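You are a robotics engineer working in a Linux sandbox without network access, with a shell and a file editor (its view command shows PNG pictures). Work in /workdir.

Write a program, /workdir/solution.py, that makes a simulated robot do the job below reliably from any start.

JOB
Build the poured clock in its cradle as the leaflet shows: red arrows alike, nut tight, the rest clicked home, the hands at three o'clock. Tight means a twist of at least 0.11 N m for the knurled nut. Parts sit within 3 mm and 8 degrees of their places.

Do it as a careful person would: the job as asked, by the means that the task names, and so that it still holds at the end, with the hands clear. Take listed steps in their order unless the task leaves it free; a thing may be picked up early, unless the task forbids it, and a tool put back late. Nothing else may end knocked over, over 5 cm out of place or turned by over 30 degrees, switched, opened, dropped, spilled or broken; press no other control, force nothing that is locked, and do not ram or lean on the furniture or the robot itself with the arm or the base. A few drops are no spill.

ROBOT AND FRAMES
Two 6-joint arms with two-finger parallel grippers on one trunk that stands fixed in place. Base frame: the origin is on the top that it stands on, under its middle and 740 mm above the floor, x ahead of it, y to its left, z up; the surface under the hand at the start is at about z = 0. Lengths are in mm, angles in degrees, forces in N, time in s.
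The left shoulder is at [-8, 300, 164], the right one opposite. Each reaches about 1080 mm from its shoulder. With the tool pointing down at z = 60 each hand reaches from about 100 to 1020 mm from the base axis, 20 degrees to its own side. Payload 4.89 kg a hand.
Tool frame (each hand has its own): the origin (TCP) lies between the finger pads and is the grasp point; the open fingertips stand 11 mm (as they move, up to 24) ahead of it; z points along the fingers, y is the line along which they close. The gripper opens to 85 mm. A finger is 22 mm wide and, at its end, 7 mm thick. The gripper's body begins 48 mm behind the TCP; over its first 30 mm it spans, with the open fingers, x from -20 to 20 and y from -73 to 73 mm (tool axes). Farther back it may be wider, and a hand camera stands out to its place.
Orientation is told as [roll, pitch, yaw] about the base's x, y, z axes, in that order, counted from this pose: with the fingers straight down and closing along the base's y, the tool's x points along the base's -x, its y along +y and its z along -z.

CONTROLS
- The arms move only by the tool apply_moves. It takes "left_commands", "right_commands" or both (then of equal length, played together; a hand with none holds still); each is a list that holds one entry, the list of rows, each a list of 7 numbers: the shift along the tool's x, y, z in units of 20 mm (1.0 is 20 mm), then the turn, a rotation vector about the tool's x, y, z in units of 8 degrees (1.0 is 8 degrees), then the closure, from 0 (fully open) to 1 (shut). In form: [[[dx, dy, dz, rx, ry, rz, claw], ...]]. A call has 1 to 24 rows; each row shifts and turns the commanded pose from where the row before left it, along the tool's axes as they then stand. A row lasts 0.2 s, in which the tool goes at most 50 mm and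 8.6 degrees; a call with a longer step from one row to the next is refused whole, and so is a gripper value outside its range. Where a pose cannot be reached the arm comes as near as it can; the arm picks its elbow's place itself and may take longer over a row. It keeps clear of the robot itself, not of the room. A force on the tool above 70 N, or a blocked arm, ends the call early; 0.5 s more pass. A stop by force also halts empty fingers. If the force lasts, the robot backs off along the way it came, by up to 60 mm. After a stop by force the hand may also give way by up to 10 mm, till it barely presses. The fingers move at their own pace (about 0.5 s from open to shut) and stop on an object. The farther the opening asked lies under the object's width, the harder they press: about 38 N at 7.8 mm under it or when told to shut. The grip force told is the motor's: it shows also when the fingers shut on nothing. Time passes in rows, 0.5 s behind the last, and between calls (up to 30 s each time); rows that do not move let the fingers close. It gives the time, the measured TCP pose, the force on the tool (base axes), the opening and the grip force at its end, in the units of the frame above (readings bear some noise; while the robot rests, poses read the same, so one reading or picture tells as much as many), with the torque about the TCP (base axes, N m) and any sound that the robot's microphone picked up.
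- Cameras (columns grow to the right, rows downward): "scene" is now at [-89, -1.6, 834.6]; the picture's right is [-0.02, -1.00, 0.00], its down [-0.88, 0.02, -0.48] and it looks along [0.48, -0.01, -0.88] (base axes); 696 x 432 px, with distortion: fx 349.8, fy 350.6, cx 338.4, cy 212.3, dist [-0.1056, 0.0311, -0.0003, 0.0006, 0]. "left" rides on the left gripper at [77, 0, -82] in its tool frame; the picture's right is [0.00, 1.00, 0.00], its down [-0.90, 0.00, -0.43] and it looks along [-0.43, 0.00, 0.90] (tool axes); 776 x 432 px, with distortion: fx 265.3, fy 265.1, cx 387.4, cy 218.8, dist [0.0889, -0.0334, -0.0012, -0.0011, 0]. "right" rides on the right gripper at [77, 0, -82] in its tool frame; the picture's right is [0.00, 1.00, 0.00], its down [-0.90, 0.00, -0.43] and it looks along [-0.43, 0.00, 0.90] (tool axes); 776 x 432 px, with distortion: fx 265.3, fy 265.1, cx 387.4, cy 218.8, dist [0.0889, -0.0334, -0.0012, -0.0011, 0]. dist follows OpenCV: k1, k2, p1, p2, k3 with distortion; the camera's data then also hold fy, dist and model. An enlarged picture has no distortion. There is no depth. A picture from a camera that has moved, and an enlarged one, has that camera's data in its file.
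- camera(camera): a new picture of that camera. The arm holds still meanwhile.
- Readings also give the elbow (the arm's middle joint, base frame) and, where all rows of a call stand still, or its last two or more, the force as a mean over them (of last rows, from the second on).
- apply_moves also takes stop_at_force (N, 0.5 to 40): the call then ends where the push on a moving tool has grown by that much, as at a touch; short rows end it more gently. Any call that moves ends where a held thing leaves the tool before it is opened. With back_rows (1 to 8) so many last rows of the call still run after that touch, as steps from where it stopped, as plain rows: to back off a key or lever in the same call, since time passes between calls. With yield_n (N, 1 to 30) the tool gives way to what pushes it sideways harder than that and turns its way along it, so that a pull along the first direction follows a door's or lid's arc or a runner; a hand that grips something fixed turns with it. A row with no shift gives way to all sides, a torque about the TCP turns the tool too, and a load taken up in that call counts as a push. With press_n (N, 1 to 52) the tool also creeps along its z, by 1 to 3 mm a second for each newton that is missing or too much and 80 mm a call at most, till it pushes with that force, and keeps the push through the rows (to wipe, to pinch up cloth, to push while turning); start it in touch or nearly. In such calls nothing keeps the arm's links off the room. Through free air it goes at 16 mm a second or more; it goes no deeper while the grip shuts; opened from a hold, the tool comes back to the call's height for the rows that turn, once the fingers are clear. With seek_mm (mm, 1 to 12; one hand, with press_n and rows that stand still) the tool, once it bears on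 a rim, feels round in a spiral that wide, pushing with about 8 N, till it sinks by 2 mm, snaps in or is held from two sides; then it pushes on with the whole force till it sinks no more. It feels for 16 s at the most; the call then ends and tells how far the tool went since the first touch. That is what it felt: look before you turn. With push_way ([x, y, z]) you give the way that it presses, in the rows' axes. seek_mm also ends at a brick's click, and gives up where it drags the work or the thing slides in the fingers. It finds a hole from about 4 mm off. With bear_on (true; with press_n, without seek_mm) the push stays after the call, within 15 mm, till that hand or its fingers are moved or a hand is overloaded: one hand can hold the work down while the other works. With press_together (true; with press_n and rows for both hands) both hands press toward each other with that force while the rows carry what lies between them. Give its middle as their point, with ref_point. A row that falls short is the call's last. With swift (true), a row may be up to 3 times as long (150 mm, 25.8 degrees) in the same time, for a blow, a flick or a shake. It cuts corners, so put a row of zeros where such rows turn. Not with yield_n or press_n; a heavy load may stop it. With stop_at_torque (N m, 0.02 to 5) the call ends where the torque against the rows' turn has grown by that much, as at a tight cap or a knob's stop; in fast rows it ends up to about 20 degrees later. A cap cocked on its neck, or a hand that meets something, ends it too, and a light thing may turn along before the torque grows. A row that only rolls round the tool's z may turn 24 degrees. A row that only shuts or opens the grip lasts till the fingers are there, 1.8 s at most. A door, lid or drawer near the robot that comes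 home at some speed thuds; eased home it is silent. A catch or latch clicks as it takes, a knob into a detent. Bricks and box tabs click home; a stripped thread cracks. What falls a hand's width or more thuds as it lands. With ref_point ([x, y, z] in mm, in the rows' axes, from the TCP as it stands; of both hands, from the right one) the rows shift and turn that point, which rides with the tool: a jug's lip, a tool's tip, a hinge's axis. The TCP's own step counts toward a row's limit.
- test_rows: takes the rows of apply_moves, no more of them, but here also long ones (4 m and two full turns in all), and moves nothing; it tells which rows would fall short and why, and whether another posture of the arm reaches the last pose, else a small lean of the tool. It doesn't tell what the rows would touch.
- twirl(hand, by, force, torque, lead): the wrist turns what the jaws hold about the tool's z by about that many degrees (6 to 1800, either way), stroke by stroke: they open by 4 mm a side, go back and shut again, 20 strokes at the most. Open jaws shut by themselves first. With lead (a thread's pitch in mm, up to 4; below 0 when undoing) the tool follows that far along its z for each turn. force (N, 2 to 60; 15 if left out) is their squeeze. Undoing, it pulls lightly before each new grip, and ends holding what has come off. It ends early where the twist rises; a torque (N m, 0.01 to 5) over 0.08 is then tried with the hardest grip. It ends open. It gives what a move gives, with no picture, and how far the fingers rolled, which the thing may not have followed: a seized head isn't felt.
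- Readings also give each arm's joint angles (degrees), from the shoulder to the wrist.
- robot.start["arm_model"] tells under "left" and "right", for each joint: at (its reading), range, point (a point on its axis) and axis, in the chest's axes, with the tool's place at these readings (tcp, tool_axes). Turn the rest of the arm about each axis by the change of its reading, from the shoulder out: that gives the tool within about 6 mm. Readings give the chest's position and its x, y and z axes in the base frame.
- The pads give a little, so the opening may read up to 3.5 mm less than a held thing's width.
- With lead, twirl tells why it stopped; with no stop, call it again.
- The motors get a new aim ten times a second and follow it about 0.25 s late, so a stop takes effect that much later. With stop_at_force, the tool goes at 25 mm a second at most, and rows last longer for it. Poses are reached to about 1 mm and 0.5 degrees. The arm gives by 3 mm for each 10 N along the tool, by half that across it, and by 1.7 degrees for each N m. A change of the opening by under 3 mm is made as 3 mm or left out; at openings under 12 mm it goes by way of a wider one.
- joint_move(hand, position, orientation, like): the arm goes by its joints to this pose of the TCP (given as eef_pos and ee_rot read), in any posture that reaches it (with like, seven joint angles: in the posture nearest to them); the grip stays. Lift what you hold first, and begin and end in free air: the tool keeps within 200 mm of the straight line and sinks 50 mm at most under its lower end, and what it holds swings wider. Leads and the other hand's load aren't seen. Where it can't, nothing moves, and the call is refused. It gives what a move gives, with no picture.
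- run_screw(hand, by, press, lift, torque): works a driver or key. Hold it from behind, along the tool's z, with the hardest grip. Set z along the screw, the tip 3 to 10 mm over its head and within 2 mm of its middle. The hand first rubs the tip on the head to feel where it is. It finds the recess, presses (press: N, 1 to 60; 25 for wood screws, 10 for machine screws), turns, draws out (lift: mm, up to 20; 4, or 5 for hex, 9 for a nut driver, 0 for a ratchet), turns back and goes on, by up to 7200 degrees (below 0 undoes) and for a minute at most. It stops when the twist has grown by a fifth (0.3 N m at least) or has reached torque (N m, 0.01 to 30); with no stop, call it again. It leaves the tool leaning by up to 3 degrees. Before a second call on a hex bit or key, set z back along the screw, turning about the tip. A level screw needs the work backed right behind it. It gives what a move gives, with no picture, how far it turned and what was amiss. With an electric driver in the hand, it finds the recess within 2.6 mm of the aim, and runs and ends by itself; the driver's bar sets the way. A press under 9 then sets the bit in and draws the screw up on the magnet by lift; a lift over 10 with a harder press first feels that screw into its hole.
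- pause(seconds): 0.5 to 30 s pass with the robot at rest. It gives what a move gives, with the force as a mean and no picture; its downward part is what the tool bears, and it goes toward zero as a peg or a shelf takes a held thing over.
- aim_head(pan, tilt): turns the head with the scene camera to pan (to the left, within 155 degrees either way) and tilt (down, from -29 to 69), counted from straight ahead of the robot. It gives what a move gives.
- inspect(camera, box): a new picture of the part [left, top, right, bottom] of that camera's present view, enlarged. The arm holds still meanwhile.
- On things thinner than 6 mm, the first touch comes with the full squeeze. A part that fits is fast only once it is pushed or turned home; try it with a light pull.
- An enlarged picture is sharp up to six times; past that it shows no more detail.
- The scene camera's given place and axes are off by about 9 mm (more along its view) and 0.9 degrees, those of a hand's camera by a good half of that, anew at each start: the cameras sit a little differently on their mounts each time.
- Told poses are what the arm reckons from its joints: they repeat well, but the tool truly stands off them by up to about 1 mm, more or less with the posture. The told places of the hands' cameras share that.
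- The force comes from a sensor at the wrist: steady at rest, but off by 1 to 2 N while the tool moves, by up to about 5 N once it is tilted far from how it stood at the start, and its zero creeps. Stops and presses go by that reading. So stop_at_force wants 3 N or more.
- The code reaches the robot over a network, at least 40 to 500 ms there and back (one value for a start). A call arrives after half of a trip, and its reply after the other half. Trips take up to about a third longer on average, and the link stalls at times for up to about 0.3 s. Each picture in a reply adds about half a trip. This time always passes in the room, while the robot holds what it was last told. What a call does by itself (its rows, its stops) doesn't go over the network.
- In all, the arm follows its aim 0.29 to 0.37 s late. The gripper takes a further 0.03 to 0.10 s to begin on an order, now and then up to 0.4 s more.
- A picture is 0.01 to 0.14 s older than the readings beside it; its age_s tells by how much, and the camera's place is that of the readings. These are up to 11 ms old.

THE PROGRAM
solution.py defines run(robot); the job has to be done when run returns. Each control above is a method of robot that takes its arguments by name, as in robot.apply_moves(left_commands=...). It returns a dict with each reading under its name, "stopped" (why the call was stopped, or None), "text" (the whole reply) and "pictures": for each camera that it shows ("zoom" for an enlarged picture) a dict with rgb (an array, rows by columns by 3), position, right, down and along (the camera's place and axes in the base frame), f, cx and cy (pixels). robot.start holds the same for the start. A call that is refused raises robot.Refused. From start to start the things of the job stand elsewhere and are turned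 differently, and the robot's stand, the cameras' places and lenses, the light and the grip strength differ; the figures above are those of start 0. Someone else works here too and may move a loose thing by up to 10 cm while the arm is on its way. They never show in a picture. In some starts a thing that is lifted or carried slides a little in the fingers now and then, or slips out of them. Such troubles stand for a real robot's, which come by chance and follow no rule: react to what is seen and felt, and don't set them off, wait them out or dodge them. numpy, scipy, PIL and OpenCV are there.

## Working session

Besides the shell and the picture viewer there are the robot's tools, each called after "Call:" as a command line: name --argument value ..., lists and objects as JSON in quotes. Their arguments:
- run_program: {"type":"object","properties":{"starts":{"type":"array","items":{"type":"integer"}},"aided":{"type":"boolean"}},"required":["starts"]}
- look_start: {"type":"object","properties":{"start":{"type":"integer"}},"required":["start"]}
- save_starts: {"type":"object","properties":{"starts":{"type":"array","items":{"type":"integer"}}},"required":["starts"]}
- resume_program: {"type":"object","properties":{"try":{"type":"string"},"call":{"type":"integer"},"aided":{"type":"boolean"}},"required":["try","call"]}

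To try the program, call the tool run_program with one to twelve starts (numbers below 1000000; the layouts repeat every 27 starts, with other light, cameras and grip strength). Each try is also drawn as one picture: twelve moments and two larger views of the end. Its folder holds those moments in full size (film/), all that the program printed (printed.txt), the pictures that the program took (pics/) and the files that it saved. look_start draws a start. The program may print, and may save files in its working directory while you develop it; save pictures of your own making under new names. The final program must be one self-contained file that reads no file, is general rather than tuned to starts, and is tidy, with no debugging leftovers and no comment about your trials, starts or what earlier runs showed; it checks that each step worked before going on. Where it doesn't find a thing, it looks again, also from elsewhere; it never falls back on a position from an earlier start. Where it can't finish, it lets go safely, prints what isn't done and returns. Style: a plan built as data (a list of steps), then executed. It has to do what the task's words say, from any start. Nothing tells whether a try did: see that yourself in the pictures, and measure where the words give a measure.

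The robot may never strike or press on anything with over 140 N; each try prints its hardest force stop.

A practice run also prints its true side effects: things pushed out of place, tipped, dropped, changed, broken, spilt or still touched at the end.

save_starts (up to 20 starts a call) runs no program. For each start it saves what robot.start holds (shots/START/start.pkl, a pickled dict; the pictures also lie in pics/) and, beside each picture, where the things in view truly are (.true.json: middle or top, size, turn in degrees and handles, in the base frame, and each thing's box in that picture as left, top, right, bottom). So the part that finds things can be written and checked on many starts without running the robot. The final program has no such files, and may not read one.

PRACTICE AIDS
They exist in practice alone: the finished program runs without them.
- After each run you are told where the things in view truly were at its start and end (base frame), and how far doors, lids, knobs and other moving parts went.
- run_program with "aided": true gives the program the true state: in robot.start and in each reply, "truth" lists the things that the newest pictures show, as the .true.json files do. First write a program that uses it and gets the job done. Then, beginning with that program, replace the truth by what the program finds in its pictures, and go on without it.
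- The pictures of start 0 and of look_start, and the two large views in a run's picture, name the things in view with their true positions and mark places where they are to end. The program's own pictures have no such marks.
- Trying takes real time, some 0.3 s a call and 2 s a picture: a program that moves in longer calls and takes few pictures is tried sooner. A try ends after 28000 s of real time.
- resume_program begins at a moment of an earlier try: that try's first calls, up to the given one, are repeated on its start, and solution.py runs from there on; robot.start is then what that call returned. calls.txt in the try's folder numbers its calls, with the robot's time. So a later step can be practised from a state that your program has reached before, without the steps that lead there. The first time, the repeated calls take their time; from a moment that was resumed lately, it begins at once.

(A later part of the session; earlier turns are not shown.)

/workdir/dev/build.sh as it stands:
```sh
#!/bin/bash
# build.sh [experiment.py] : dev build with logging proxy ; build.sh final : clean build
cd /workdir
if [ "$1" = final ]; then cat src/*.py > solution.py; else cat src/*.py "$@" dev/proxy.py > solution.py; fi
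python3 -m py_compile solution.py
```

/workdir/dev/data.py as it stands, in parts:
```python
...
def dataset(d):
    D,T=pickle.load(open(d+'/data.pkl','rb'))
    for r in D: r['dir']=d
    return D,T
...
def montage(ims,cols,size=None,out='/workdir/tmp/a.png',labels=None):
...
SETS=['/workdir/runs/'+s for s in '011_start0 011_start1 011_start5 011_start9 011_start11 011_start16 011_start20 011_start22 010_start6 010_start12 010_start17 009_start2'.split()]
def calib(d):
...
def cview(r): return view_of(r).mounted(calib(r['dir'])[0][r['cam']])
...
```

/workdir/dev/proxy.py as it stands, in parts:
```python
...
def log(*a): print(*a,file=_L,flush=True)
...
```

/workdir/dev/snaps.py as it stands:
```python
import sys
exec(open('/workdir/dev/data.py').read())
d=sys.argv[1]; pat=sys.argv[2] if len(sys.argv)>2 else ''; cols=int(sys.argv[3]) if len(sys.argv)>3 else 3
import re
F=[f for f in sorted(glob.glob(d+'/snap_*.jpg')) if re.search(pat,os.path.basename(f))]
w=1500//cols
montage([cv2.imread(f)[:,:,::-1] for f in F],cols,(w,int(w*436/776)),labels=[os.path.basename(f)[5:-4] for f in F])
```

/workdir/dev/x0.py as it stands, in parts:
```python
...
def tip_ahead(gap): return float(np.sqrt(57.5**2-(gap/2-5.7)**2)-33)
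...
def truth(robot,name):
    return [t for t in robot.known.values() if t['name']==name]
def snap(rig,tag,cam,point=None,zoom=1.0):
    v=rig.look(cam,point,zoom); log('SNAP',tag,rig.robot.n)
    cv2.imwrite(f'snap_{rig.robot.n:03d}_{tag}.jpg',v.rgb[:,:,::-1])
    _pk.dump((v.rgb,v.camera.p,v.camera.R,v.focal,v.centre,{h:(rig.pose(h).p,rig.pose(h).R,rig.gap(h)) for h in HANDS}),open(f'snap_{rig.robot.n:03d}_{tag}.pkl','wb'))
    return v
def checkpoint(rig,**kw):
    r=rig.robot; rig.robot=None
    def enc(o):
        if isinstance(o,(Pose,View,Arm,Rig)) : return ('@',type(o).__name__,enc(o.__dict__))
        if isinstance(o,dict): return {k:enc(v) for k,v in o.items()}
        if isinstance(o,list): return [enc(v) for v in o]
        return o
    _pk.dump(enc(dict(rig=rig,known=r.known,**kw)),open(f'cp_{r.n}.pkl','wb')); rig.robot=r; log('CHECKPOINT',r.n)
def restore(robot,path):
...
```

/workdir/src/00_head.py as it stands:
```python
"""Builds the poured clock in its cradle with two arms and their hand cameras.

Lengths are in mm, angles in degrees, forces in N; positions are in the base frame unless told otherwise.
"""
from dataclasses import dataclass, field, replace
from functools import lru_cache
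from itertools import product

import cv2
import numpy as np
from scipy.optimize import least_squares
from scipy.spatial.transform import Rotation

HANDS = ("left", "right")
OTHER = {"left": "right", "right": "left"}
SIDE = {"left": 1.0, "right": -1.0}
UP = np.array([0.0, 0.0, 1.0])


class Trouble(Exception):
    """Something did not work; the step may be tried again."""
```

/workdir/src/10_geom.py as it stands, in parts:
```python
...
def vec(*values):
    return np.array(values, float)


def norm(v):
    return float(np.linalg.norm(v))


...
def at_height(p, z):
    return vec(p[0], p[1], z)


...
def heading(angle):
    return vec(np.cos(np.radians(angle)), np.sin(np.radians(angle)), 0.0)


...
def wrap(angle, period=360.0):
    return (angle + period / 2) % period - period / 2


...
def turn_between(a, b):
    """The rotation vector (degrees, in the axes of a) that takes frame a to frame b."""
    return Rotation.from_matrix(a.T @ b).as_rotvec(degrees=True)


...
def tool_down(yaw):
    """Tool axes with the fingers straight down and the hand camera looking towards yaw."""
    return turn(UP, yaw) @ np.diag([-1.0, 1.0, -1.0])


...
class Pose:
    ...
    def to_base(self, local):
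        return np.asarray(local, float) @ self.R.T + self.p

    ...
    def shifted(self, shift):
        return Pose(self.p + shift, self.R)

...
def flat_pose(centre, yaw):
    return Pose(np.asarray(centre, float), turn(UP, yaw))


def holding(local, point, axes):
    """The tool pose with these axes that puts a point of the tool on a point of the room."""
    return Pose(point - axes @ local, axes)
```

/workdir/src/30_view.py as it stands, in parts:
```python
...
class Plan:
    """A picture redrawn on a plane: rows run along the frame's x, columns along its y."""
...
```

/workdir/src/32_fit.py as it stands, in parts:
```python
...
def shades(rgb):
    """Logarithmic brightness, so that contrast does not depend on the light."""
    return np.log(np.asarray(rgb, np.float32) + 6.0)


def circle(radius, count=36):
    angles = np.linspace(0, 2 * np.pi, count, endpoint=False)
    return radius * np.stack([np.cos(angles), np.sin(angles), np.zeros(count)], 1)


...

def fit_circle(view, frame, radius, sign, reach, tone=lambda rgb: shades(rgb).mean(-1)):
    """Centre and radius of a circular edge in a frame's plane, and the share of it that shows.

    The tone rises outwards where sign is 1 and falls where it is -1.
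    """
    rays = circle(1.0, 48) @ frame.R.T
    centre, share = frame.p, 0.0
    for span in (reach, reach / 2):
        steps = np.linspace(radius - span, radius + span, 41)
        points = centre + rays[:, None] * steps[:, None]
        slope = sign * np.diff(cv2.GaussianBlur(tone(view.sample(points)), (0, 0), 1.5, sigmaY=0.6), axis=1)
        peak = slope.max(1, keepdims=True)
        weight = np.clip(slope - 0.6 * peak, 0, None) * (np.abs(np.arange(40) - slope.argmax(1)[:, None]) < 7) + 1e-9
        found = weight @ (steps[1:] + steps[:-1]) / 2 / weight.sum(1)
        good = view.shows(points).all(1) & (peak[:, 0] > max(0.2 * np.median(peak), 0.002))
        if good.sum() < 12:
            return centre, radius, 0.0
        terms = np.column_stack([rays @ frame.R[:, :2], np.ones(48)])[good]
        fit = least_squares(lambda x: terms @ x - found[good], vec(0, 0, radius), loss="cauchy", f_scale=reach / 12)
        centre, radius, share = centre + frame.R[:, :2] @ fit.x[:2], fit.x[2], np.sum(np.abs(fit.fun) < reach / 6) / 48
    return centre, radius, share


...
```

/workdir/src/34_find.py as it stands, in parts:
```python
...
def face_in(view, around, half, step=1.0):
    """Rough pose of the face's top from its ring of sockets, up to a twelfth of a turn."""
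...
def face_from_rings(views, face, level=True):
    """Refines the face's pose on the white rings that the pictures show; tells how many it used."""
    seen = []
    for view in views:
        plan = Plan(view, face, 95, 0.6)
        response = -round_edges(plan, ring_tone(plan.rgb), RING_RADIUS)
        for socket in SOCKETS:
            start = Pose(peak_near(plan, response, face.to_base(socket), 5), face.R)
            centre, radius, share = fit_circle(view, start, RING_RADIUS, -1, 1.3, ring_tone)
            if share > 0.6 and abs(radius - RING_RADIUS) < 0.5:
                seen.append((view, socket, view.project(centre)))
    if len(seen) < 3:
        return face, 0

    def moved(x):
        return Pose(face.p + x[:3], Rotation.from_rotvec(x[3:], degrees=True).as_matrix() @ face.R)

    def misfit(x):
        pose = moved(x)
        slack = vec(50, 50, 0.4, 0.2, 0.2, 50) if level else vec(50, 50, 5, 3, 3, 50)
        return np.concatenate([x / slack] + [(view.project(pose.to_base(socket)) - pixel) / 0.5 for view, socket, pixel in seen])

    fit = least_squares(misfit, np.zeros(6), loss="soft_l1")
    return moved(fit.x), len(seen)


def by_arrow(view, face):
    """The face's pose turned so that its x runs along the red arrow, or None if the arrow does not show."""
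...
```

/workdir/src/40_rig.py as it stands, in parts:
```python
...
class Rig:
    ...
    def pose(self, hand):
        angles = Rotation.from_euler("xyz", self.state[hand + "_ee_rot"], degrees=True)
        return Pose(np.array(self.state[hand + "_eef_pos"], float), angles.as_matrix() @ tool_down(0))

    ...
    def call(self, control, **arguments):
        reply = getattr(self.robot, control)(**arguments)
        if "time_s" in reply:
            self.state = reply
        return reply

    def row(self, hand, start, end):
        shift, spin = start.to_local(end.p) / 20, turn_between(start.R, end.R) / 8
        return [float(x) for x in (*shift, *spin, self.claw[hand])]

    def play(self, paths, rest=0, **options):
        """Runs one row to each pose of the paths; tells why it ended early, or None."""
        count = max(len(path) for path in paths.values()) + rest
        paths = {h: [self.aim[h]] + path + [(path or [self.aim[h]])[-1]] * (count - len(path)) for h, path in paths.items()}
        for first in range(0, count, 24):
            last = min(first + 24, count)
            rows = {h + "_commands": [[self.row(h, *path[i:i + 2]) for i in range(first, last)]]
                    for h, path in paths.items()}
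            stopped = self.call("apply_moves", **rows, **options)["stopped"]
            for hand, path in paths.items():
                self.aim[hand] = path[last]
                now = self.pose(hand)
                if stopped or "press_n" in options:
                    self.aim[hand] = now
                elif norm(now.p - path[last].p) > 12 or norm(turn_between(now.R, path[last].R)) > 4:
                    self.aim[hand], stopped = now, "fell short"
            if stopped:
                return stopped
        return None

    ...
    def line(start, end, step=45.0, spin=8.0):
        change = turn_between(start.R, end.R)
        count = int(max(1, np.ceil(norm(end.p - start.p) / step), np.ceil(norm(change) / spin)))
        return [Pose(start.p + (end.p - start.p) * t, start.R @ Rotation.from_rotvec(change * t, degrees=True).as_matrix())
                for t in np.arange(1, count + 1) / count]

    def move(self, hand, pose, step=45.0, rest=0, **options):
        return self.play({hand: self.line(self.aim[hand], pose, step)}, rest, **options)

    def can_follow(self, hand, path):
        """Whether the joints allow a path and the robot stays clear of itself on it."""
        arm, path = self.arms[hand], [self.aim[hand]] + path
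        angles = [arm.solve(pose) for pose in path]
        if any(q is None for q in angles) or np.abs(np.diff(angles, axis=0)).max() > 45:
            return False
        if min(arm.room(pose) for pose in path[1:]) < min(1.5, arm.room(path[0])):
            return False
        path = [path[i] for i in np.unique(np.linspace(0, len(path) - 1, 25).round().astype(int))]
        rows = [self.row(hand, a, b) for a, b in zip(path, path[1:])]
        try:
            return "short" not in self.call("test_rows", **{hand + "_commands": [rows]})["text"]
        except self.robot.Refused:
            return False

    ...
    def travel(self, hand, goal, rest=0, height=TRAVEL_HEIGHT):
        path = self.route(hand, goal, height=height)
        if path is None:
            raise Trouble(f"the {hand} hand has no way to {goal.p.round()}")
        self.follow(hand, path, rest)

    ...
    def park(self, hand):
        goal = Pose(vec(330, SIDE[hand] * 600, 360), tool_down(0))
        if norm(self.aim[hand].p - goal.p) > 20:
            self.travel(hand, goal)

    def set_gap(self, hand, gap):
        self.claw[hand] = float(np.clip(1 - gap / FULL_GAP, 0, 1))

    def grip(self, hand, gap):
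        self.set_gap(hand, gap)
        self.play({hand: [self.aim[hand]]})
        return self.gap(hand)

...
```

View /workdir/tmp/a.png

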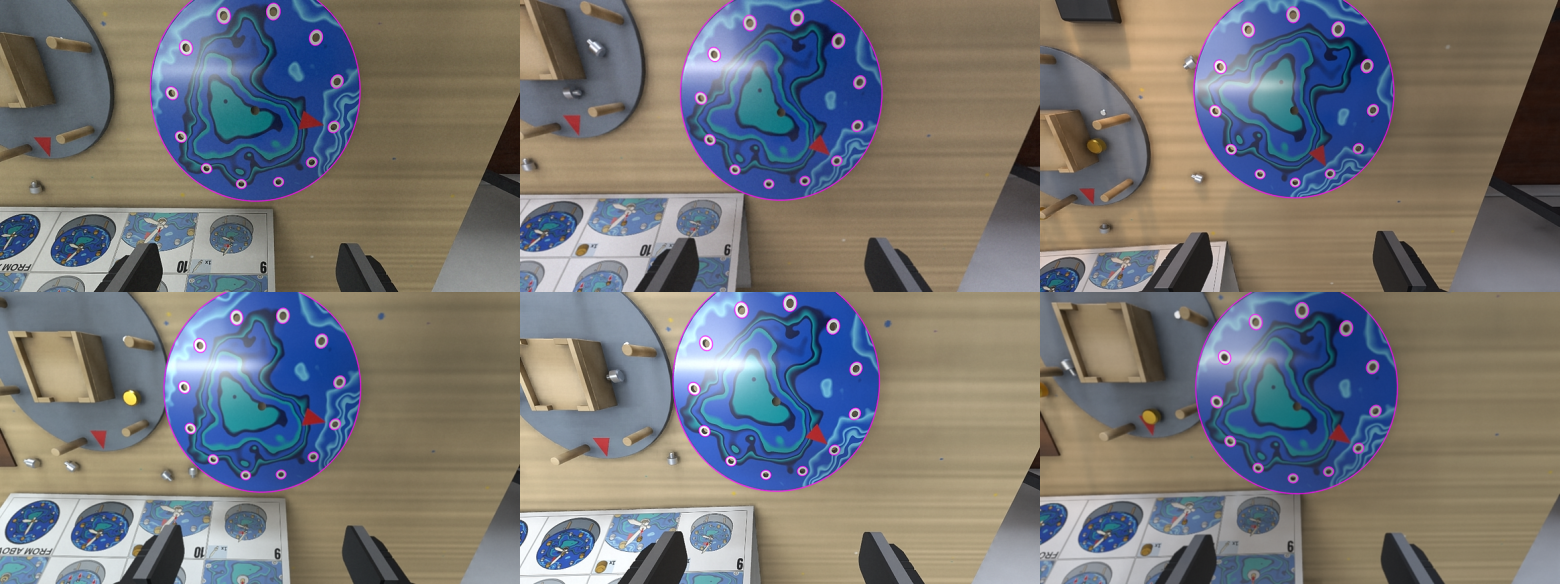

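```bash
cd /workdir; cat > tmp/t.py <<'E'
exec(open('/workdir/dev/data.py').read())
ims=[]
for d in [SETS[i] for i in (0,1,5,9)]:
    D,T=dataset(d); t=[t for t in T if t['name']=='poured clock face'][0]
    r=[r for r in D if r['tag']=='face'][0]
    v=cview(r)
    f=face_in(v,flat_pose(vec(*t['centre'][:2],69),0),180); f,n=face_from_rings([v],f)
    F=[fit_circle(v,Pose(f.to_base(s),f.R),5.7,-1,1.3,ring_tone) for s in SOCKETS]
    print(np.array([x[1] for x in F]),np.array([x[2] for x in F]))
    F=[fit_circle(v,Pose(f.to_base(s),f.R),5.7,-1,1.3,lambda rgb:rgb[...,0]/100.) for s in SOCKETS]
    print(' lin',np.array([x[1] for x in F]),np.array([x[2] for x in F]))
    for s in SOCKETS[::2]: ims.append(Plan(v,Pose(f.to_base(s),f.R),10,0.15).rgb)
montage(ims,12)
E
python3 tmp/t.py
```

```text
[6.04 6.04 5.96 5.86 5.77 5.87 5.91 6.02 6.01 5.92 5.95 6.02] [0.67 0.88 0.88 0.9  0.96 0.94 0.92 0.96 0.88 0.75 0.98 0.73]
 lin [5.7  5.7  5.71 5.68 5.69 5.72 5.72 5.74 5.74 5.71 5.7  5.73] [0.94 0.94 0.98 0.98 1.   1.   1.   0.98 0.92 0.9  0.96 0.94]
[6.19 6.24 6.24 6.   5.79 5.96 6.19 6.28 6.28 6.24 6.15 6.28] [0.79 0.85 0.92 0.96 0.94 0.96 0.98 0.85 0.79 0.6  0.56 0.88]
 lin [5.82 5.85 5.83 5.76 5.7  5.79 5.84 5.87 5.85 5.86 5.81 5.78] [0.83 0.83 0.92 0.94 0.96 0.96 0.98 0.94 0.96 0.88 0.83 0.81]
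[6.38 6.35 6.31 6.19 5.81 5.9  6.18 6.35 6.41 6.36 6.18 6.33] [0.71 0.62 0.88 0.83 0.98 0.96 0.9  0.83 0.85 0.71 0.73 0.77]
 lin [5.88 5.91 5.93 5.82 5.73 5.76 5.86 5.93 5.92 5.93 5.85 5.9 ] [0.88 0.88 0.96 0.85 0.88 0.98 0.98 1.   0.96 0.81 0.88 0.85]
[6.5  6.33 6.31 5.97 5.85 6.   6.28 6.38 6.31 6.29 6.49 6.38] [0.83 0.77 0.75 0.94 0.9  0.94 0.94 0.94 0.81 0.69 0.85 0.67]
 lin [5.91 5.94 5.92 5.77 5.71 5.82 5.91 5.93 5.89 5.98 5.93 5.88] [0.73 0.92 0.94 1.   0.96 1.   0.96 0.9  0.98 0.9  0.94 0.83]
```

View /workdir/tmp/a.png

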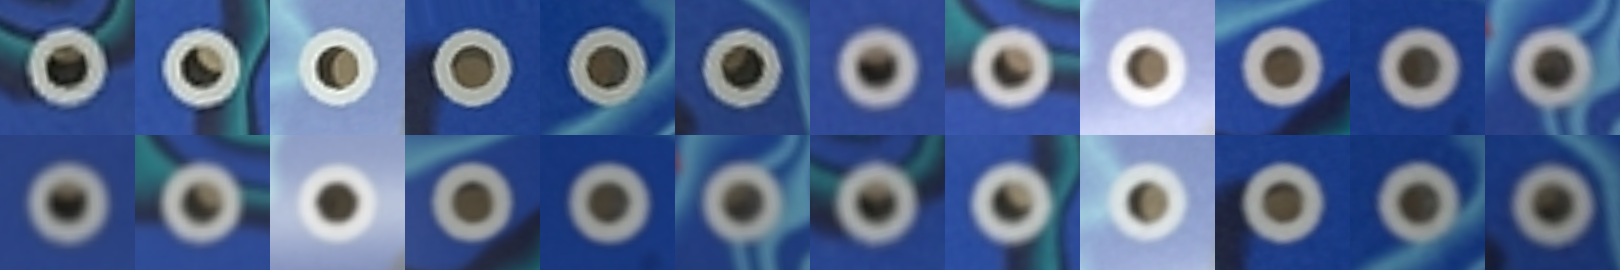

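```bash
cd /workdir; python3 - <<'E'
s=open('src/32_fit.py').read()
s=s.replace('''def circle(radius''','''def light(rgb):
    """Brightness in proportion to the light, in which blur leaves an edge where it is."""
    return (np.asarray(rgb, np.float32) / 255) ** 2


def circle(radius''',1)
s=s.replace("tone=lambda rgb: shades(rgb).mean(-1)","tone=lambda rgb: light(rgb).mean(-1)")
s=s.replace("(peak[:, 0] > max(0.2 * np.median(peak), 0.002))","(peak[:, 0] > max(0.2 * np.median(peak), 0))")
open('src/32_fit.py','w').write(s)
s=open('src/34_find.py').read()
s=s.replace("fit_circle(view, start, RING_RADIUS, -1, 1.3, ring_tone)","fit_circle(view, start, RING_RADIUS, -1, 1.3, lambda rgb: light(rgb)[..., 0])")
open('src/34_find.py','w').write(s)
E
rm runs/*/calib.pkl
cat > tmp/t.py <<'E'
exec(open('/workdir/dev/data.py').read())
for d in SETS:
    D,T=dataset(d); t=[t for t in T if t['name']=='poured clock face'][0]; m,rack=calib(d)
    r=[r for r in D if r['tag']=='face'][0]
    v=cview(r)
    f=face_in(v,flat_pose(vec(*t['centre'][:2],69)+vec(20,-30,0),0),180)
    f,n=face_from_rings([v],f); f2=by_arrow(v,f)
    print(d[-10:],rack.p,round(rack.yaw,2),n,f.p-vec(*t['centre'][:2],69),f2 and round(wrap(f2.yaw-90-t['yaw']),1))
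E
python3 tmp/t.py
cat > dev/e8.py <<'E'
def run(robot):
    d=restore(robot,'/workdir/runs/012_start0/cp_64.pkl'); rig=d['rig']; cr=d['cr']
    t=truth(robot,'poured clock face')[0]; f=flat_pose(vec(*t['centre'][:2],69),0)
    rig.travel('left',holding(vec(45,0,170),f.p,tool_down(0)),rest=2)
    v=snap(rig,'face','left',f.p,1.3); f=by_arrow(v,face_from_rings([v],face_in(v,f,150))[0]); log('FACE',f.p,f.yaw)
    swing=wrap(cr.yaw-f.yaw)
    g=60; r0=np.sqrt(100**2-(g/2)**2)+11; z=57+tip_ahead(g)
    def hands(c,a,r,dz=0): return {h:Pose(at_height(c,z+dz)+SIDE[h]*r*heading(a),tool_down(a if h=='right' else a+180)) for h in HANDS}
    def room(a): return min(rig.arms[h].room(hands(f.p+(cr.p-f.p)*t,a+swing*t,r0,45)[h]) for t in np.linspace(0,1,9) for h in HANDS)
    log([(a,round(room(a))) for a in range(30,200,10)])
    a=90-swing/2
    for h in ('left','right'):
        rig.set_gap(h,g); rig.travel(h,hands(f.p,a,r0+8,70)[h])
    def both(A,step=20,rest=0,**kw):
        n=max(len(rig.line(rig.aim[h],A[h],step)) for h in HANDS)
        return rig.play({h:[Pose(rig.aim[h].p+(A[h].p-rig.aim[h].p)*t,A[h].R) for t in np.arange(1,n+1)/n] for h in HANDS},rest,**kw)
    both(hands(f.p,a,r0+8,0),rest=1)
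    for h in HANDS: snap(rig,'pre',h)
    for r in (2,1,0,-1,-2,-3): both(hands(f.p,a,r0+r,0),step=2,rest=2)
    checkpoint(rig,cr=cr,f=f,a=a)
    both(hands(f.p,a,r0-3,10),step=5,rest=2)
    both(hands(f.p,a,r0-3,50),step=10,rest=2)
    for h in HANDS: snap(rig,'lift',h)
    n=20
    rig.play({h:[hands(f.p+(cr.p-f.p)*t,a+swing*t,r0-3,50)[h] for t in np.arange(1,n+1)/n] for h in HANDS},rest=2)
    V=[snap(rig,'over',h,cr.p+UP*119,1.3) for h in HANDS]
    snap(rig,'over','scene',cr.p+UP*119,3)
    g2,n=face_from_rings(V,flat_pose(at_height(cr.p,119),cr.yaw),False); log('HELD',g2.p,g2.R[:,2],g2.yaw,n,cr.p)
    checkpoint(rig,cr=cr,f=f,a=a)
    c=cr.p+at_height(cr.p-g2.p,0)
    log(both(hands(c,a+swing,r0-3,-3),step=4,stop_at_force=6))
    rig.call('pause',seconds=0.5)
    for h in HANDS: snap(rig,'down',h)
    checkpoint(rig,cr=cr,f=f,a=a)
E
dev/build.sh dev/x0.py dev/e8.py
```

```text
011_start0 [ 264.5  -209.59   13.94] -0.09 12 [-0.52  1.17 -0.01] -0.3
011_start1 [ 315.16 -109.82   14.05] 0.14 12 [-0.82  0.14  0.16] 0.1
011_start5 [ 314.87 -259.9    13.99] -0.03 12 [-0.16  0.54  0.  ] -0.0
011_start9 [ 314.99 -210.18   13.86] -0.09 12 [-0.01 -0.67 -0.12] -0.3
11_start11 [ 314.46 -110.02   13.85] -0.12 12 [-0.58 -0.41  0.05] -0.3
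11_start16 [314.98 -10.22  13.99] 0.28 12 [ 0.1  -0.6   0.11] 0.6
11_start20 [ 214.62 -209.8    13.89] -0.02 12 [ 0.38 -0.52  0.22] 0.4
11_start22 [314.6  -10.06  14.03] 0.0 12 [ 0.05 -0.37  0.07] -0.2
010_start6 [ 264.68 -160.14   13.93] -0.13 11 [ 0.23 -0.78  0.  ] -0.1
10_start12 [ 265.27 -160.03   13.98] -0.34 12 [ 0.2  -0.14  0.07] -0.2
10_start17 [ 314.51 -260.41   13.93] -0.06 12 [-0.07 -0.45  0.07] -0.1
009_start2 [ 315.05 -159.7    13.88] -0.21 12 [0.2  0.15 0.03] -0.6
```

Call:
resume_program --try "runs/012_start0" --call 64 --aided true

```text
start 0: the program ran to its end; ended at 119 s after 28 calls; force stops 0; side effects: clock dial is still touched; picture: runs/013_start0/film.png
truly, at the start (base frame, mm): clock movement middle [157.0, 144.0, 28.0], turned -74.0 degrees; poured clock face middle [344.0, 283.0, 65.0], turned -11.0 degrees; dial washer middle [360.0, -265.0, 14.0], turned -90.0 degrees; knurled nut middle [352.0, -312.0, 4.0], turned -61.0 degrees; large hour marker middle [408.0, -332.0, 8.0], turned -133.0 degrees; large hour marker middle [106.0, 6.0, 8.0], turned 92.0 degrees; large hour marker middle [109.0, -186.0, 8.0], turned -10.0 degrees; large hour marker middle [306.0, -119.0, 8.0], turned 106.0 degrees; small hour marker middle [52.0, -119.0, 7.0], turned -35.0 degrees; small hour marker middle [297.0, -48.0, 16.0], turned -110.0 degrees; small hour marker middle [158.0, -154.0, 7.0], turned -91.0 degrees; small hour marker middle [191.0, -95.0, 7.0], turned 126.0 degrees; small hour marker middle [362.0, -397.0, 7.0], turned 146.0 degrees; small hour marker middle [461.0, -187.0, 7.0], turned -142.0 degrees; small hour marker middle [457.0, -31.0, 7.0], turned 172.0 degrees; small hour marker middle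 [306.0, -367.0, 7.0], turned 0.0 degrees
truly, at the end (base frame, mm): clock movement middle [309.0, 9.0, 72.0], turned 180.0 degrees; poured clock face middle [309.0, 9.0, 66.0], turned -91.0 degrees; dial washer middle [360.0, -265.0, 14.0], turned -90.0 degrees; knurled nut middle [352.0, -312.0, 4.0], turned -61.0 degrees; large hour marker middle [408.0, -332.0, 8.0], turned -133.0 degrees; large hour marker middle [106.0, 6.0, 8.0], turned 92.0 degrees; large hour marker middle [109.0, -186.0, 8.0], turned -10.0 degrees; large hour marker middle [306.0, -119.0, 8.0], turned 106.0 degrees; small hour marker middle [52.0, -119.0, 7.0], turned -35.0 degrees; small hour marker middle [297.0, -48.0, 16.0], turned -110.0 degrees; small hour marker middle [158.0, -154.0, 7.0], turned -91.0 degrees; small hour marker middle [191.0, -95.0, 7.0], turned 126.0 degrees; small hour marker middle [362.0, -397.0, 7.0], turned 146.0 degrees; small hour marker middle [461.0, -187.0, 7.0], turned -142.0 degrees; small hour marker middle [457.0, -31.0, 7.0], turned 172.0 degrees; small hour marker middle [306.0, -367.0, 7.0], turned 0.0 degrees
real 55 s
```

```bash
cd /workdir; python3 dev/snaps.py runs/013_start0; cut -c1-260 runs/013_start0/log.txt | grep -v -e SNAP -e inspe -e test_; tail -2 runs/013_start0/calls.txt
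```

```text
66 apply t=83.3  L11 p[390.0 282.8 239.2] r[0.0 0.2 -0.4] F[0.7 0.0 0.6] g69.6/0 
FACE [343.45785731 283.91606133  69.01310896] 78.70362259090305
[(30, -5), (40, -2), (50, 6), (60, 14), (70, 22), (80, 21), (90, 19), (100, 18), (110, 16), (120, 15), (130, 14), (140, 13), (150, 13), (160, 13), (170, 13), (180, 14), (190, 15)]
69 apply t=86.2  L7 p[272.2 372.5 146.1] r[-0.1 0.0 -50.9] F[0.1 0.5 0.5] g59.5/0 
71 apply t=92.1  R20 p[418.4 195.3 146.1] r[0.2 0.2 129.1] F[-0.4 -0.3 0.0] g60.0/0 
72 apply t=94.8  L5 p[271.8 372.8 76.4] r[-0.2 0.1 -50.9] F[0.2 0.2 0.8] g59.5/0 R5 p[418.8 195.3 76.5] r[0.2 0.2 129.1] F[-0.3 -0.2 0.1] g60.0/0 
75 apply t=97.1  L6 p[275.4 367.9 76.3] r[-0.2 0.1 -50.9] F[0.7 0.4 0.8] g59.5/0 R6 p[414.6 199.8 76.1] r[0.2 0.2 129.1] F[-0.1 0.1 0.3] g60.0/0 
76 apply t=98.4  L3 p[276.5 367.1 76.2] r[-0.2 0.1 -50.9] F[0.5 0.5 0.7] g59.5/0 R3 p[413.6 200.7 76.3] r[0.2 0.2 129.1] F[-0.2 -0.0 0.4] g60.0/0 
77 apply t=99.8  L3 p[277.1 366.5 76.1] r[-0.2 0.1 -50.9] F[0.2 0.6 0.5] g59.5/0 R3 p[413.5 201.7 76.2] r[0.2 0.2 129.1] F[-0.1 -0.2 0.2] g60.0/0 
78 apply t=101.2  L3 p[277.1 366.5 76.1] r[-0.2 0.1 -50.9] F[0.0 0.6 0.4] g59.5/0 R3 p[412.3 202.6 76.1] r[0.2 0.2 129.1] F[-0.2 -0.1 0.1] g60.0/0 
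79 apply t=102.6  L3 p[278.1 365.3 76.2] r[-0.2 0.1 -50.9] F[-0.1 1.4 0.7] g60.0/0 R3 p[412.4 202.5 76.2] r[0.2 0.2 129.1] F[-0.2 -0.2 0.1] g60.0/0 
80 apply t=104.0  L3 p[278.5 365.1 76.2] r[-0.2 0.3 -51.0] F[-2.6 4.4 0.8] g60.0/0 R3 p[412.2 202.4 76.2] r[-0.1 0.2 129.5] F[2.1 -3.4 0.2] g60.0/0 
CHECKPOINT 80
81 apply t=105.5  L4 p[278.0 364.7 85.6] r[-0.3 0.3 -50.9] F[-2.0 3.8 -0.3] g60.0/1 R4 p[411.8 202.0 85.2] r[0.0 0.3 129.6] F[2.1 -3.6 -1.1] g60.0/0 
82 apply t=107.5  L6 p[277.9 364.9 126.0] r[-0.2 0.3 -50.8] F[-2.3 4.5 -0.3] g60.0/0 R6 p[412.0 202.5 125.5] r[0.0 0.3 129.6] F[2.2 -4.4 -1.3] g60.0/0 
85 apply t=113.0  L22 p[377.5 92.3 126.1] r[-0.2 0.4 -129.5] F[7.4 6.6 -0.4] g60.0/1 R22 p[243.3 -71.5 124.4] r[-0.1 0.3 50.9] F[-7.4 -6.3 -0.6] g60.5/0 
HELD [310.81435891  12.58550385 116.91153961] [ 0.00913043 -0.03004383  0.99950688] -0.8630668074057283 5 [309.78552884  10.52116778   0.        ]
CHECKPOINT 88
89 apply t=117.3 {'stop_at_force': 6} L14 p[376.0 90.2 77.4] r[-0.1 0.2 -129.4] F[4.2 3.7 -0.2] g60.0/1 R14 p[242.1 -73.5 74.0] r[0.1 0.4 51.2] F[-3.6 -2.2 -0.5] g60.5/0 stopped in row 14 (left hand): the force on the tool changed by as much as was asked; the 
stopped in row 14 (left hand): the force on the tool changed by as much as was asked; the commanded pose now lies on the row's line, as far along as the tool got
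90 pause t=118.4 {'seconds': 0.5} L p[376.1 90.1 77.7] r[-0.1 0.4 -129.5] F[6.1 6.3 -0.1] g60.0/1 R p[241.9 -73.1 74.0] r[0.0 0.1 51.0] F[-5.2 -4.2 -0.5] g60.5/1 
CHECKPOINT 92
91 118.5 s inspect
92 118.7 s inspect
```

View /workdir/tmp/a.png

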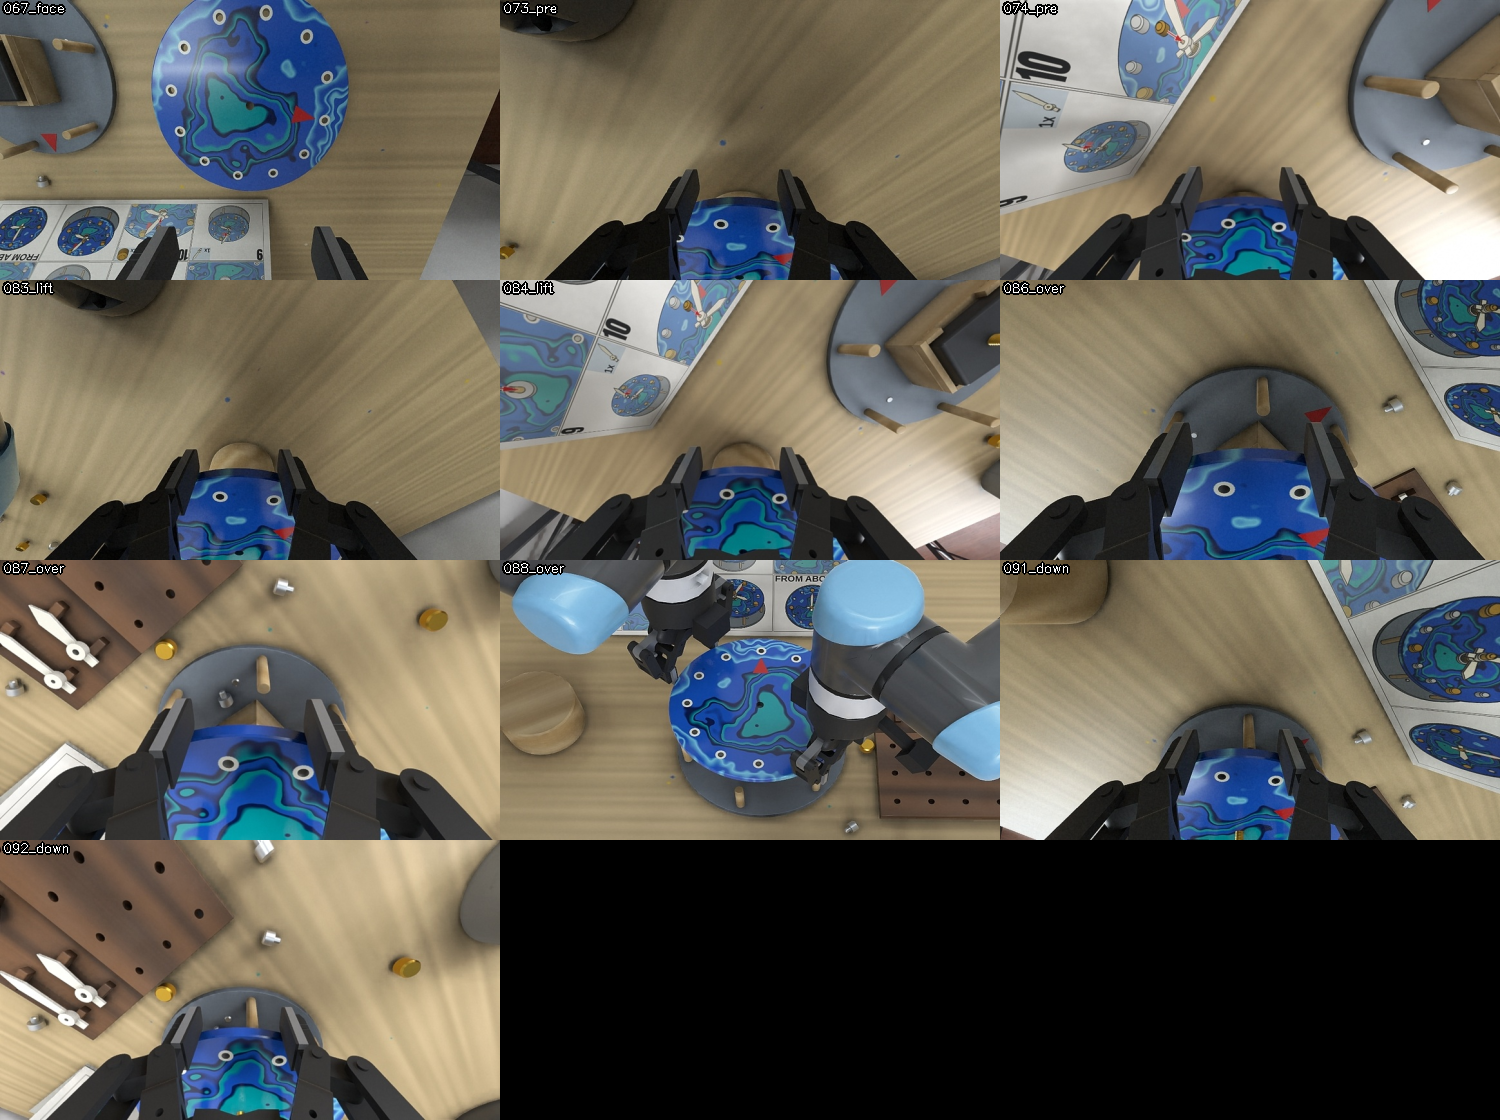

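```bash
cd /workdir
cat > dev/e9.py <<'E'
def run(robot):
    d=restore(robot,'/workdir/runs/013_start0/cp_92.pkl'); rig=d['rig']; cr=d['cr']
    rig.play({h:[Pose(rig.aim[h].to_base(vec(k,0,0)),rig.aim[h].R) for k in (1,2,3,5,8,12)] for h in HANDS})
    rig.play({h:rig.line(rig.aim[h],rig.aim[h].shifted(UP*80)) for h in HANDS})
    rig.park('left'); h='right'
    rig.travel(h,holding(vec(45,0,170),cr.p+UP*69,tool_down(0)),rest=2)
    v=snap(rig,'face',h,cr.p+UP*69,1.3); f=by_arrow(v,face_from_rings([v],flat_pose(cr.p+UP*69,0),False)[0]); log('FACE',f.p,f.yaw,f.R[:,2])
    c=at_height((f.p+cr.p)/2,0)
    t=truth(robot,'dial washer')[0]; w=vec(*t['centre'][:2],12)
    rig.set_gap(h,36)
    G=Pose(w+UP*(tip_ahead(24)-0.5),tool_down(0))
    rig.travel(h,G.shifted(UP*60),rest=2); snap(rig,'washer',h,w,4)
    rig.move(h,G.shifted(UP*12)); rig.move(h,G,stop_at_force=6); rig.grip(h,0)
    N=Pose(at_height(c,69+tip_ahead(24)-0.5),tool_down(0))
    rig.travel(h,N.shifted(UP*36),rest=2,height=165); snap(rig,'washerover',h,c+UP*100,3)
    log(rig.move(h,N.shifted(-UP*2),step=4,stop_at_force=5)); snap(rig,'washerdown',h,c+UP*75,3)
    rig.grip(h,34)
    t=truth(robot,'knurled nut')[0]; w=vec(*t['centre'][:2],0)
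    G=Pose(w+UP*(tip_ahead(20)+1.5),tool_down(90))
    rig.travel(h,G.shifted(UP*60),rest=2); snap(rig,'nut',h,w,4)
    rig.move(h,G.shifted(UP*12)); rig.move(h,G,stop_at_force=6); rig.grip(h,0)
    N=Pose(at_height(c,72+tip_ahead(20)+1.5),tool_down(0))
    rig.travel(h,N.shifted(UP*33),rest=2,height=165); snap(rig,'nutover',h,c+UP*100,3)
    log(rig.move(h,N.shifted(-UP*1),step=4,stop_at_force=5)); snap(rig,'nutdown',h,c+UP*80,3)
    checkpoint(rig,cr=cr,c=c)
    for k in range(2):
        o=rig.call('twirl',hand=h,by=720,force=15,torque=0.16,lead=1.0); log(o['text'][-500:]); snap(rig,'twirl',h,c+UP*80,3)
    checkpoint(rig,cr=cr,c=c)
E
dev/build.sh dev/x0.py dev/e9.py
```

```text
(no output)
```

Call:
resume_program --try "runs/013_start0" --call 92 --aided true

```text
start 0: the program ran to its end; ended at 138 s after 15 calls; force stops 0; side effects: none; picture: runs/014_start0/film.png
truly, at the start (base frame, mm): clock movement middle [157.0, 144.0, 28.0], turned -74.0 degrees; poured clock face middle [344.0, 283.0, 65.0], turned -11.0 degrees; dial washer middle [360.0, -265.0, 14.0], turned -90.0 degrees; knurled nut middle [352.0, -312.0, 4.0], turned -61.0 degrees; large hour marker middle [408.0, -332.0, 8.0], turned -133.0 degrees; large hour marker middle [106.0, 6.0, 8.0], turned 92.0 degrees; large hour marker middle [109.0, -186.0, 8.0], turned -10.0 degrees; large hour marker middle [306.0, -119.0, 8.0], turned 106.0 degrees; small hour marker middle [52.0, -119.0, 7.0], turned -35.0 degrees; small hour marker middle [297.0, -48.0, 16.0], turned -110.0 degrees; small hour marker middle [158.0, -154.0, 7.0], turned -91.0 degrees; small hour marker middle [191.0, -95.0, 7.0], turned 126.0 degrees; small hour marker middle [362.0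, -397.0, 7.0], turned 146.0 degrees; small hour marker middle [461.0, -187.0, 7.0], turned -142.0 degrees; small hour marker middle [457.0, -31.0, 7.0], turned 172.0 degrees; small hour marker middle [306.0, -367.0, 7.0], turned 0.0 degrees
truly, at the end (base frame, mm): clock movement middle [309.0, 9.0, 72.0], turned 180.0 degrees; poured clock face middle [309.0, 9.0, 65.0], turned -90.0 degrees; dial washer middle [359.0, -265.0, 14.0], turned -90.0 degrees; knurled nut middle [352.0, -312.0, 4.0], turned -61.0 degrees; large hour marker middle [408.0, -332.0, 8.0], turned -133.0 degrees; large hour marker middle [106.0, 6.0, 8.0], turned 92.0 degrees; large hour marker middle [109.0, -186.0, 8.0], turned -10.0 degrees; large hour marker middle [306.0, -119.0, 8.0], turned 106.0 degrees; small hour marker middle [52.0, -119.0, 7.0], turned -35.0 degrees; small hour marker middle [297.0, -48.0, 16.0], turned -110.0 degrees; small hour marker middle [158.0, -154.0, 7.0], turned -91.0 degrees; small hour marker middle [191.0, -95.0, 7.0], turned 126.0 degrees; small hour marker middle [362.0, -397.0, 7.0], turned 146.0 degrees; small hour marker middle [461.0, -187.0, 7.0], turned -142.0 degrees; small hour marker middle [457.0, -31.0, 7.0], turned 172.0 degrees; small hour marker middle [306.0, -367.0, 7.0], turned 0.0 degrees
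Traceback (most recent call last):
  File "solution.py", line 691, in run
    try: _run(p)
         ~~~~^^^
  File "solution.py", line 645, in run
    rig.travel(h,N.shifted(UP*36),rest=2,height=165); snap(rig,'washerover',h,c+UP*100,3)
    ~~~~~~~~~~^^^^^^^^^^^^^^^^^^^^^^^^^^^^^^^^^^^^^^
  File "solution.py", line 550, in travel
    self.follow(hand, path, rest)
    ~~~~~~~~~~~^^^^^^^^^^^^^^^^^^
  File "solution.py", line 555, in follow
    raise Trouble(f"the {hand} hand was held up: {stopped}")
<run_path>.Trouble: the right hand was held up: stopped in row 3 (right hand): the held thing left the tool; the commanded pose is now the measured one

real 19 s
```

```bash
cd /workdir; python3 dev/snaps.py runs/014_start0 '' 2; cut -c1-200 runs/014_start0/log.txt | grep -v -e SNAP -e inspe -e test_ | head -14
```

```text
93 apply t=120.7  L6 p[380.8 97.4 78.0] r[-0.1 0.0 -129.6] F[-0.4 0.1 1.3] g60.0/0 R6 p[236.3 -81.0 74.7] r[0.0 -0.4 50.6] F[-0.1 0.2 0.2] g60.0/0 
94 apply t=121.9  L2 p[381.1 97.9 157.5] r[-0.1 0.0 -129.6] F[-0.1 0.5 0.4] g60.0/0 R2 p[236.0 -81.2 154.5] r[0.0 -0.4 50.6] F[-0.4 0.2 0.0] g60.0/0 
96 apply t=126.2  L17 p[330.7 600.1 358.2] r[-0.3 0.1 -0.1] F[0.2 0.4 0.5] g59.5/0 
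98 apply t=128.8  R9 p[356.8 10.2 241.6] r[0.3 -0.6 -0.6] F[-0.1 0.2 0.2] g60.0/0 
FACE [308.03661522   9.44944377  69.47230388] -0.4224222229922289 [ 9.20948914e-04 -6.42652733e-04  9.99999369e-01]
101 apply t=132.2  R11 p[358.9 -264.5 97.0] r[0.3 -0.5 -0.5] F[0.0 0.2 -0.2] g36.0/0 
103 apply t=133.5  R2 p[359.8 -264.5 49.3] r[0.3 -0.5 -0.6] F[-0.6 0.4 0.2] g36.0/0 
104 apply t=134.8 {'stop_at_force': 6} R1 p[359.8 -264.3 36.9] r[0.3 -0.5 -0.6] F[-0.3 0.2 0.1] g36.0/0 
105 apply t=136.4  R1 p[359.7 -264.4 39.0] r[0.3 -0.5 -0.6] F[-1.8 0.1 6.6] g0.0/28 
107 apply t=137.6  R13 p[359.3 -265.2 124.5] r[0.3 -0.7 -0.6] F[-0.3 0.3 -0.1] g0.0/29 stopped in row 3 (right hand): the held thing left the tool; the commanded pose is now the measured one
Traceback (most recent call last):
  File "solution.py", line 691, in run
    try: _run(p)
         ~~~~^^^
```

View /workdir/tmp/a.png

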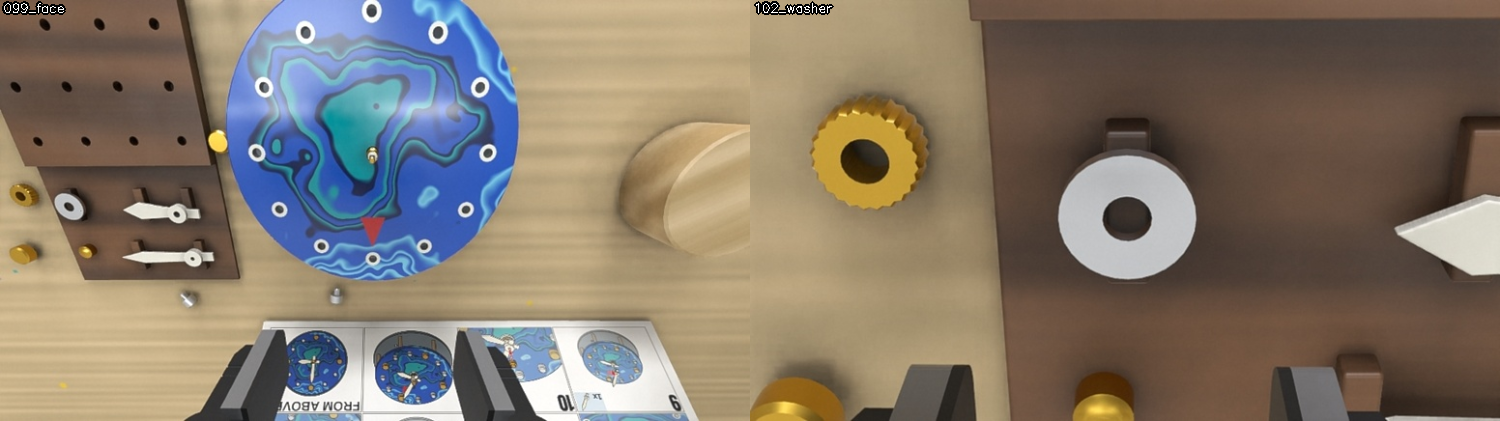

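```bash
cd /workdir; python3 - <<'E'
s=open('src/40_rig.py').read()
old=s[s.index('            for hand, path in paths.items():\n                self.aim[hand] = path[last]'):s.index('            if stopped:\n                return stopped')]
new='''            row = re.search(r"row (\\d+).*on the row's line", stopped or "")
            for hand, path in paths.items():
                now, self.aim[hand] = self.pose(hand), path[last]
                if row:
                    self.aim[hand] = nearest_on(path[first:first + int(row[1]) + 1], now)
                elif stopped or "press_n" in options:
                    self.aim[hand] = now
                elif norm(now.p - path[last].p) > 16 or norm(turn_between(now.R, path[last].R)) > 5:
                    self.aim[hand], stopped = now, "fell short"
'''
s=s.replace(old,new)
s=s.replace('''    def can_follow(''','''    def settle(self, hand, pose):
        """Brings a hand in free air to a pose, making up for any drift of the commanded pose."""
        for _ in range(2):
            now = self.pose(hand)
            if norm(now.p - pose.p) < 0.8 and norm(turn_between(now.R, pose.R)) < 0.45:
                return
            if norm(self.aim[hand].p - pose.p) < 0.01 and norm(turn_between(self.aim[hand].R, pose.R)) < 0.01:
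                self.aim[hand] = between(self.aim[hand], now, 0.75)
            self.move(hand, pose, rest=2)

    def can_follow(''')
s=s.replace('''        return [Pose(start.p + (end.p - start.p) * t, start.R @ Rotation.from_rotvec(change * t, degrees=True).as_matrix())
                for t in np.arange(1, count + 1) / count]
''','''        return [between(start, end, t) for t in np.arange(1, count + 1) / count]
''')
open('src/40_rig.py','w').write(s)
s=open('src/10_geom.py').read()
s+='''def between(start, end, share):
    change = Rotation.from_rotvec(turn_between(start.R, end.R) * share, degrees=True)
    return Pose(start.p + (end.p - start.p) * share, start.R @ change.as_matrix())


def nearest_on(path, pose):
    """The pose on a path's last stretches that lies nearest to a pose."""
    poses = [between(a, b, share) for a, b in zip(path[-4:], path[-4:][1:]) for share in np.linspace(0, 1, 41)]
    return min(poses, key=lambda on: norm(on.p - pose.p) + norm(turn_between(on.R, pose.R)))


'''
open('src/10_geom.py','w').write(s)
s=open('src/00_head.py').read()
s=s.replace('from dataclasses','import re\nfrom dataclasses')
open('src/00_head.py','w').write(s)
s=open('dev/e9.py').read()
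s=s.replace("tip_ahead(24)-0.5","tip_ahead(24)-3").replace("N=Pose(at_height(c,69+tip_ahead(24)-3)","N=Pose(at_height(c,69+tip_ahead(24))")
s=s.replace("rig.travel(h,G.shifted(UP*60),rest=2);","rig.travel(h,G.shifted(UP*60),rest=2); rig.settle(h,G.shifted(UP*60));")
s=s.replace("c=at_height((f.p+cr.p)/2,0)","c=vec(309,9.3,0)")
s=s.replace("tip_ahead(20)+1.5","tip_ahead(20)+1")
open('dev/e9.py','w').write(s)
E
dev/build.sh dev/x0.py dev/e9.py
```

```text
(no output)
```

Call:
resume_program --try "runs/013_start0" --call 92 --aided true

```text
start 0: the program ran to its end; ended at 263 s after 36 calls; force stops 0; side effects: none; picture: runs/015_start0/film.png
truly, at the start (base frame, mm): clock movement middle [157.0, 144.0, 28.0], turned -74.0 degrees; poured clock face middle [344.0, 283.0, 65.0], turned -11.0 degrees; dial washer middle [360.0, -265.0, 14.0], turned -90.0 degrees; knurled nut middle [352.0, -312.0, 4.0], turned -61.0 degrees; large hour marker middle [408.0, -332.0, 8.0], turned -133.0 degrees; large hour marker middle [106.0, 6.0, 8.0], turned 92.0 degrees; large hour marker middle [109.0, -186.0, 8.0], turned -10.0 degrees; large hour marker middle [306.0, -119.0, 8.0], turned 106.0 degrees; small hour marker middle [52.0, -119.0, 7.0], turned -35.0 degrees; small hour marker middle [297.0, -48.0, 16.0], turned -110.0 degrees; small hour marker middle [158.0, -154.0, 7.0], turned -91.0 degrees; small hour marker middle [191.0, -95.0, 7.0], turned 126.0 degrees; small hour marker middle [362.0, -397.0, 7.0], turned 146.0 degrees; small hour marker middle [461.0, -187.0, 7.0], turned -142.0 degrees; small hour marker middle [457.0, -31.0, 7.0], turned 172.0 degrees; small hour marker middle [306.0, -367.0, 7.0], turned 0.0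 degrees
truly, at the end (base frame, mm): clock movement middle [310.0, 9.0, 72.0], turned 180.0 degrees; poured clock face middle [310.0, 9.0, 65.0], turned -91.0 degrees; dial washer middle [311.0, 10.0, 71.0], turned -90.0 degrees; knurled nut middle [310.0, 9.0, 78.0], turned -149.0 degrees; large hour marker middle [408.0, -332.0, 8.0], turned -133.0 degrees; large hour marker middle [106.0, 6.0, 8.0], turned 92.0 degrees; large hour marker middle [109.0, -186.0, 8.0], turned -10.0 degrees; large hour marker middle [306.0, -119.0, 8.0], turned 106.0 degrees; small hour marker middle [52.0, -119.0, 7.0], turned -35.0 degrees; small hour marker middle [158.0, -154.0, 7.0], turned -91.0 degrees; small hour marker middle [191.0, -95.0, 7.0], turned 126.0 degrees; small hour marker middle [362.0, -397.0, 7.0], turned 146.0 degrees; small hour marker middle [461.0, -187.0, 7.0], turned -142.0 degrees; small hour marker middle [457.0, -31.0, 7.0], turned 172.0 degrees; small hour marker middle [306.0, -367.0, 7.0], turned 0.0 degrees; short hour hand middle [365.0, -184.0, 15.0], turned -94.0 degrees
real 227 s
```

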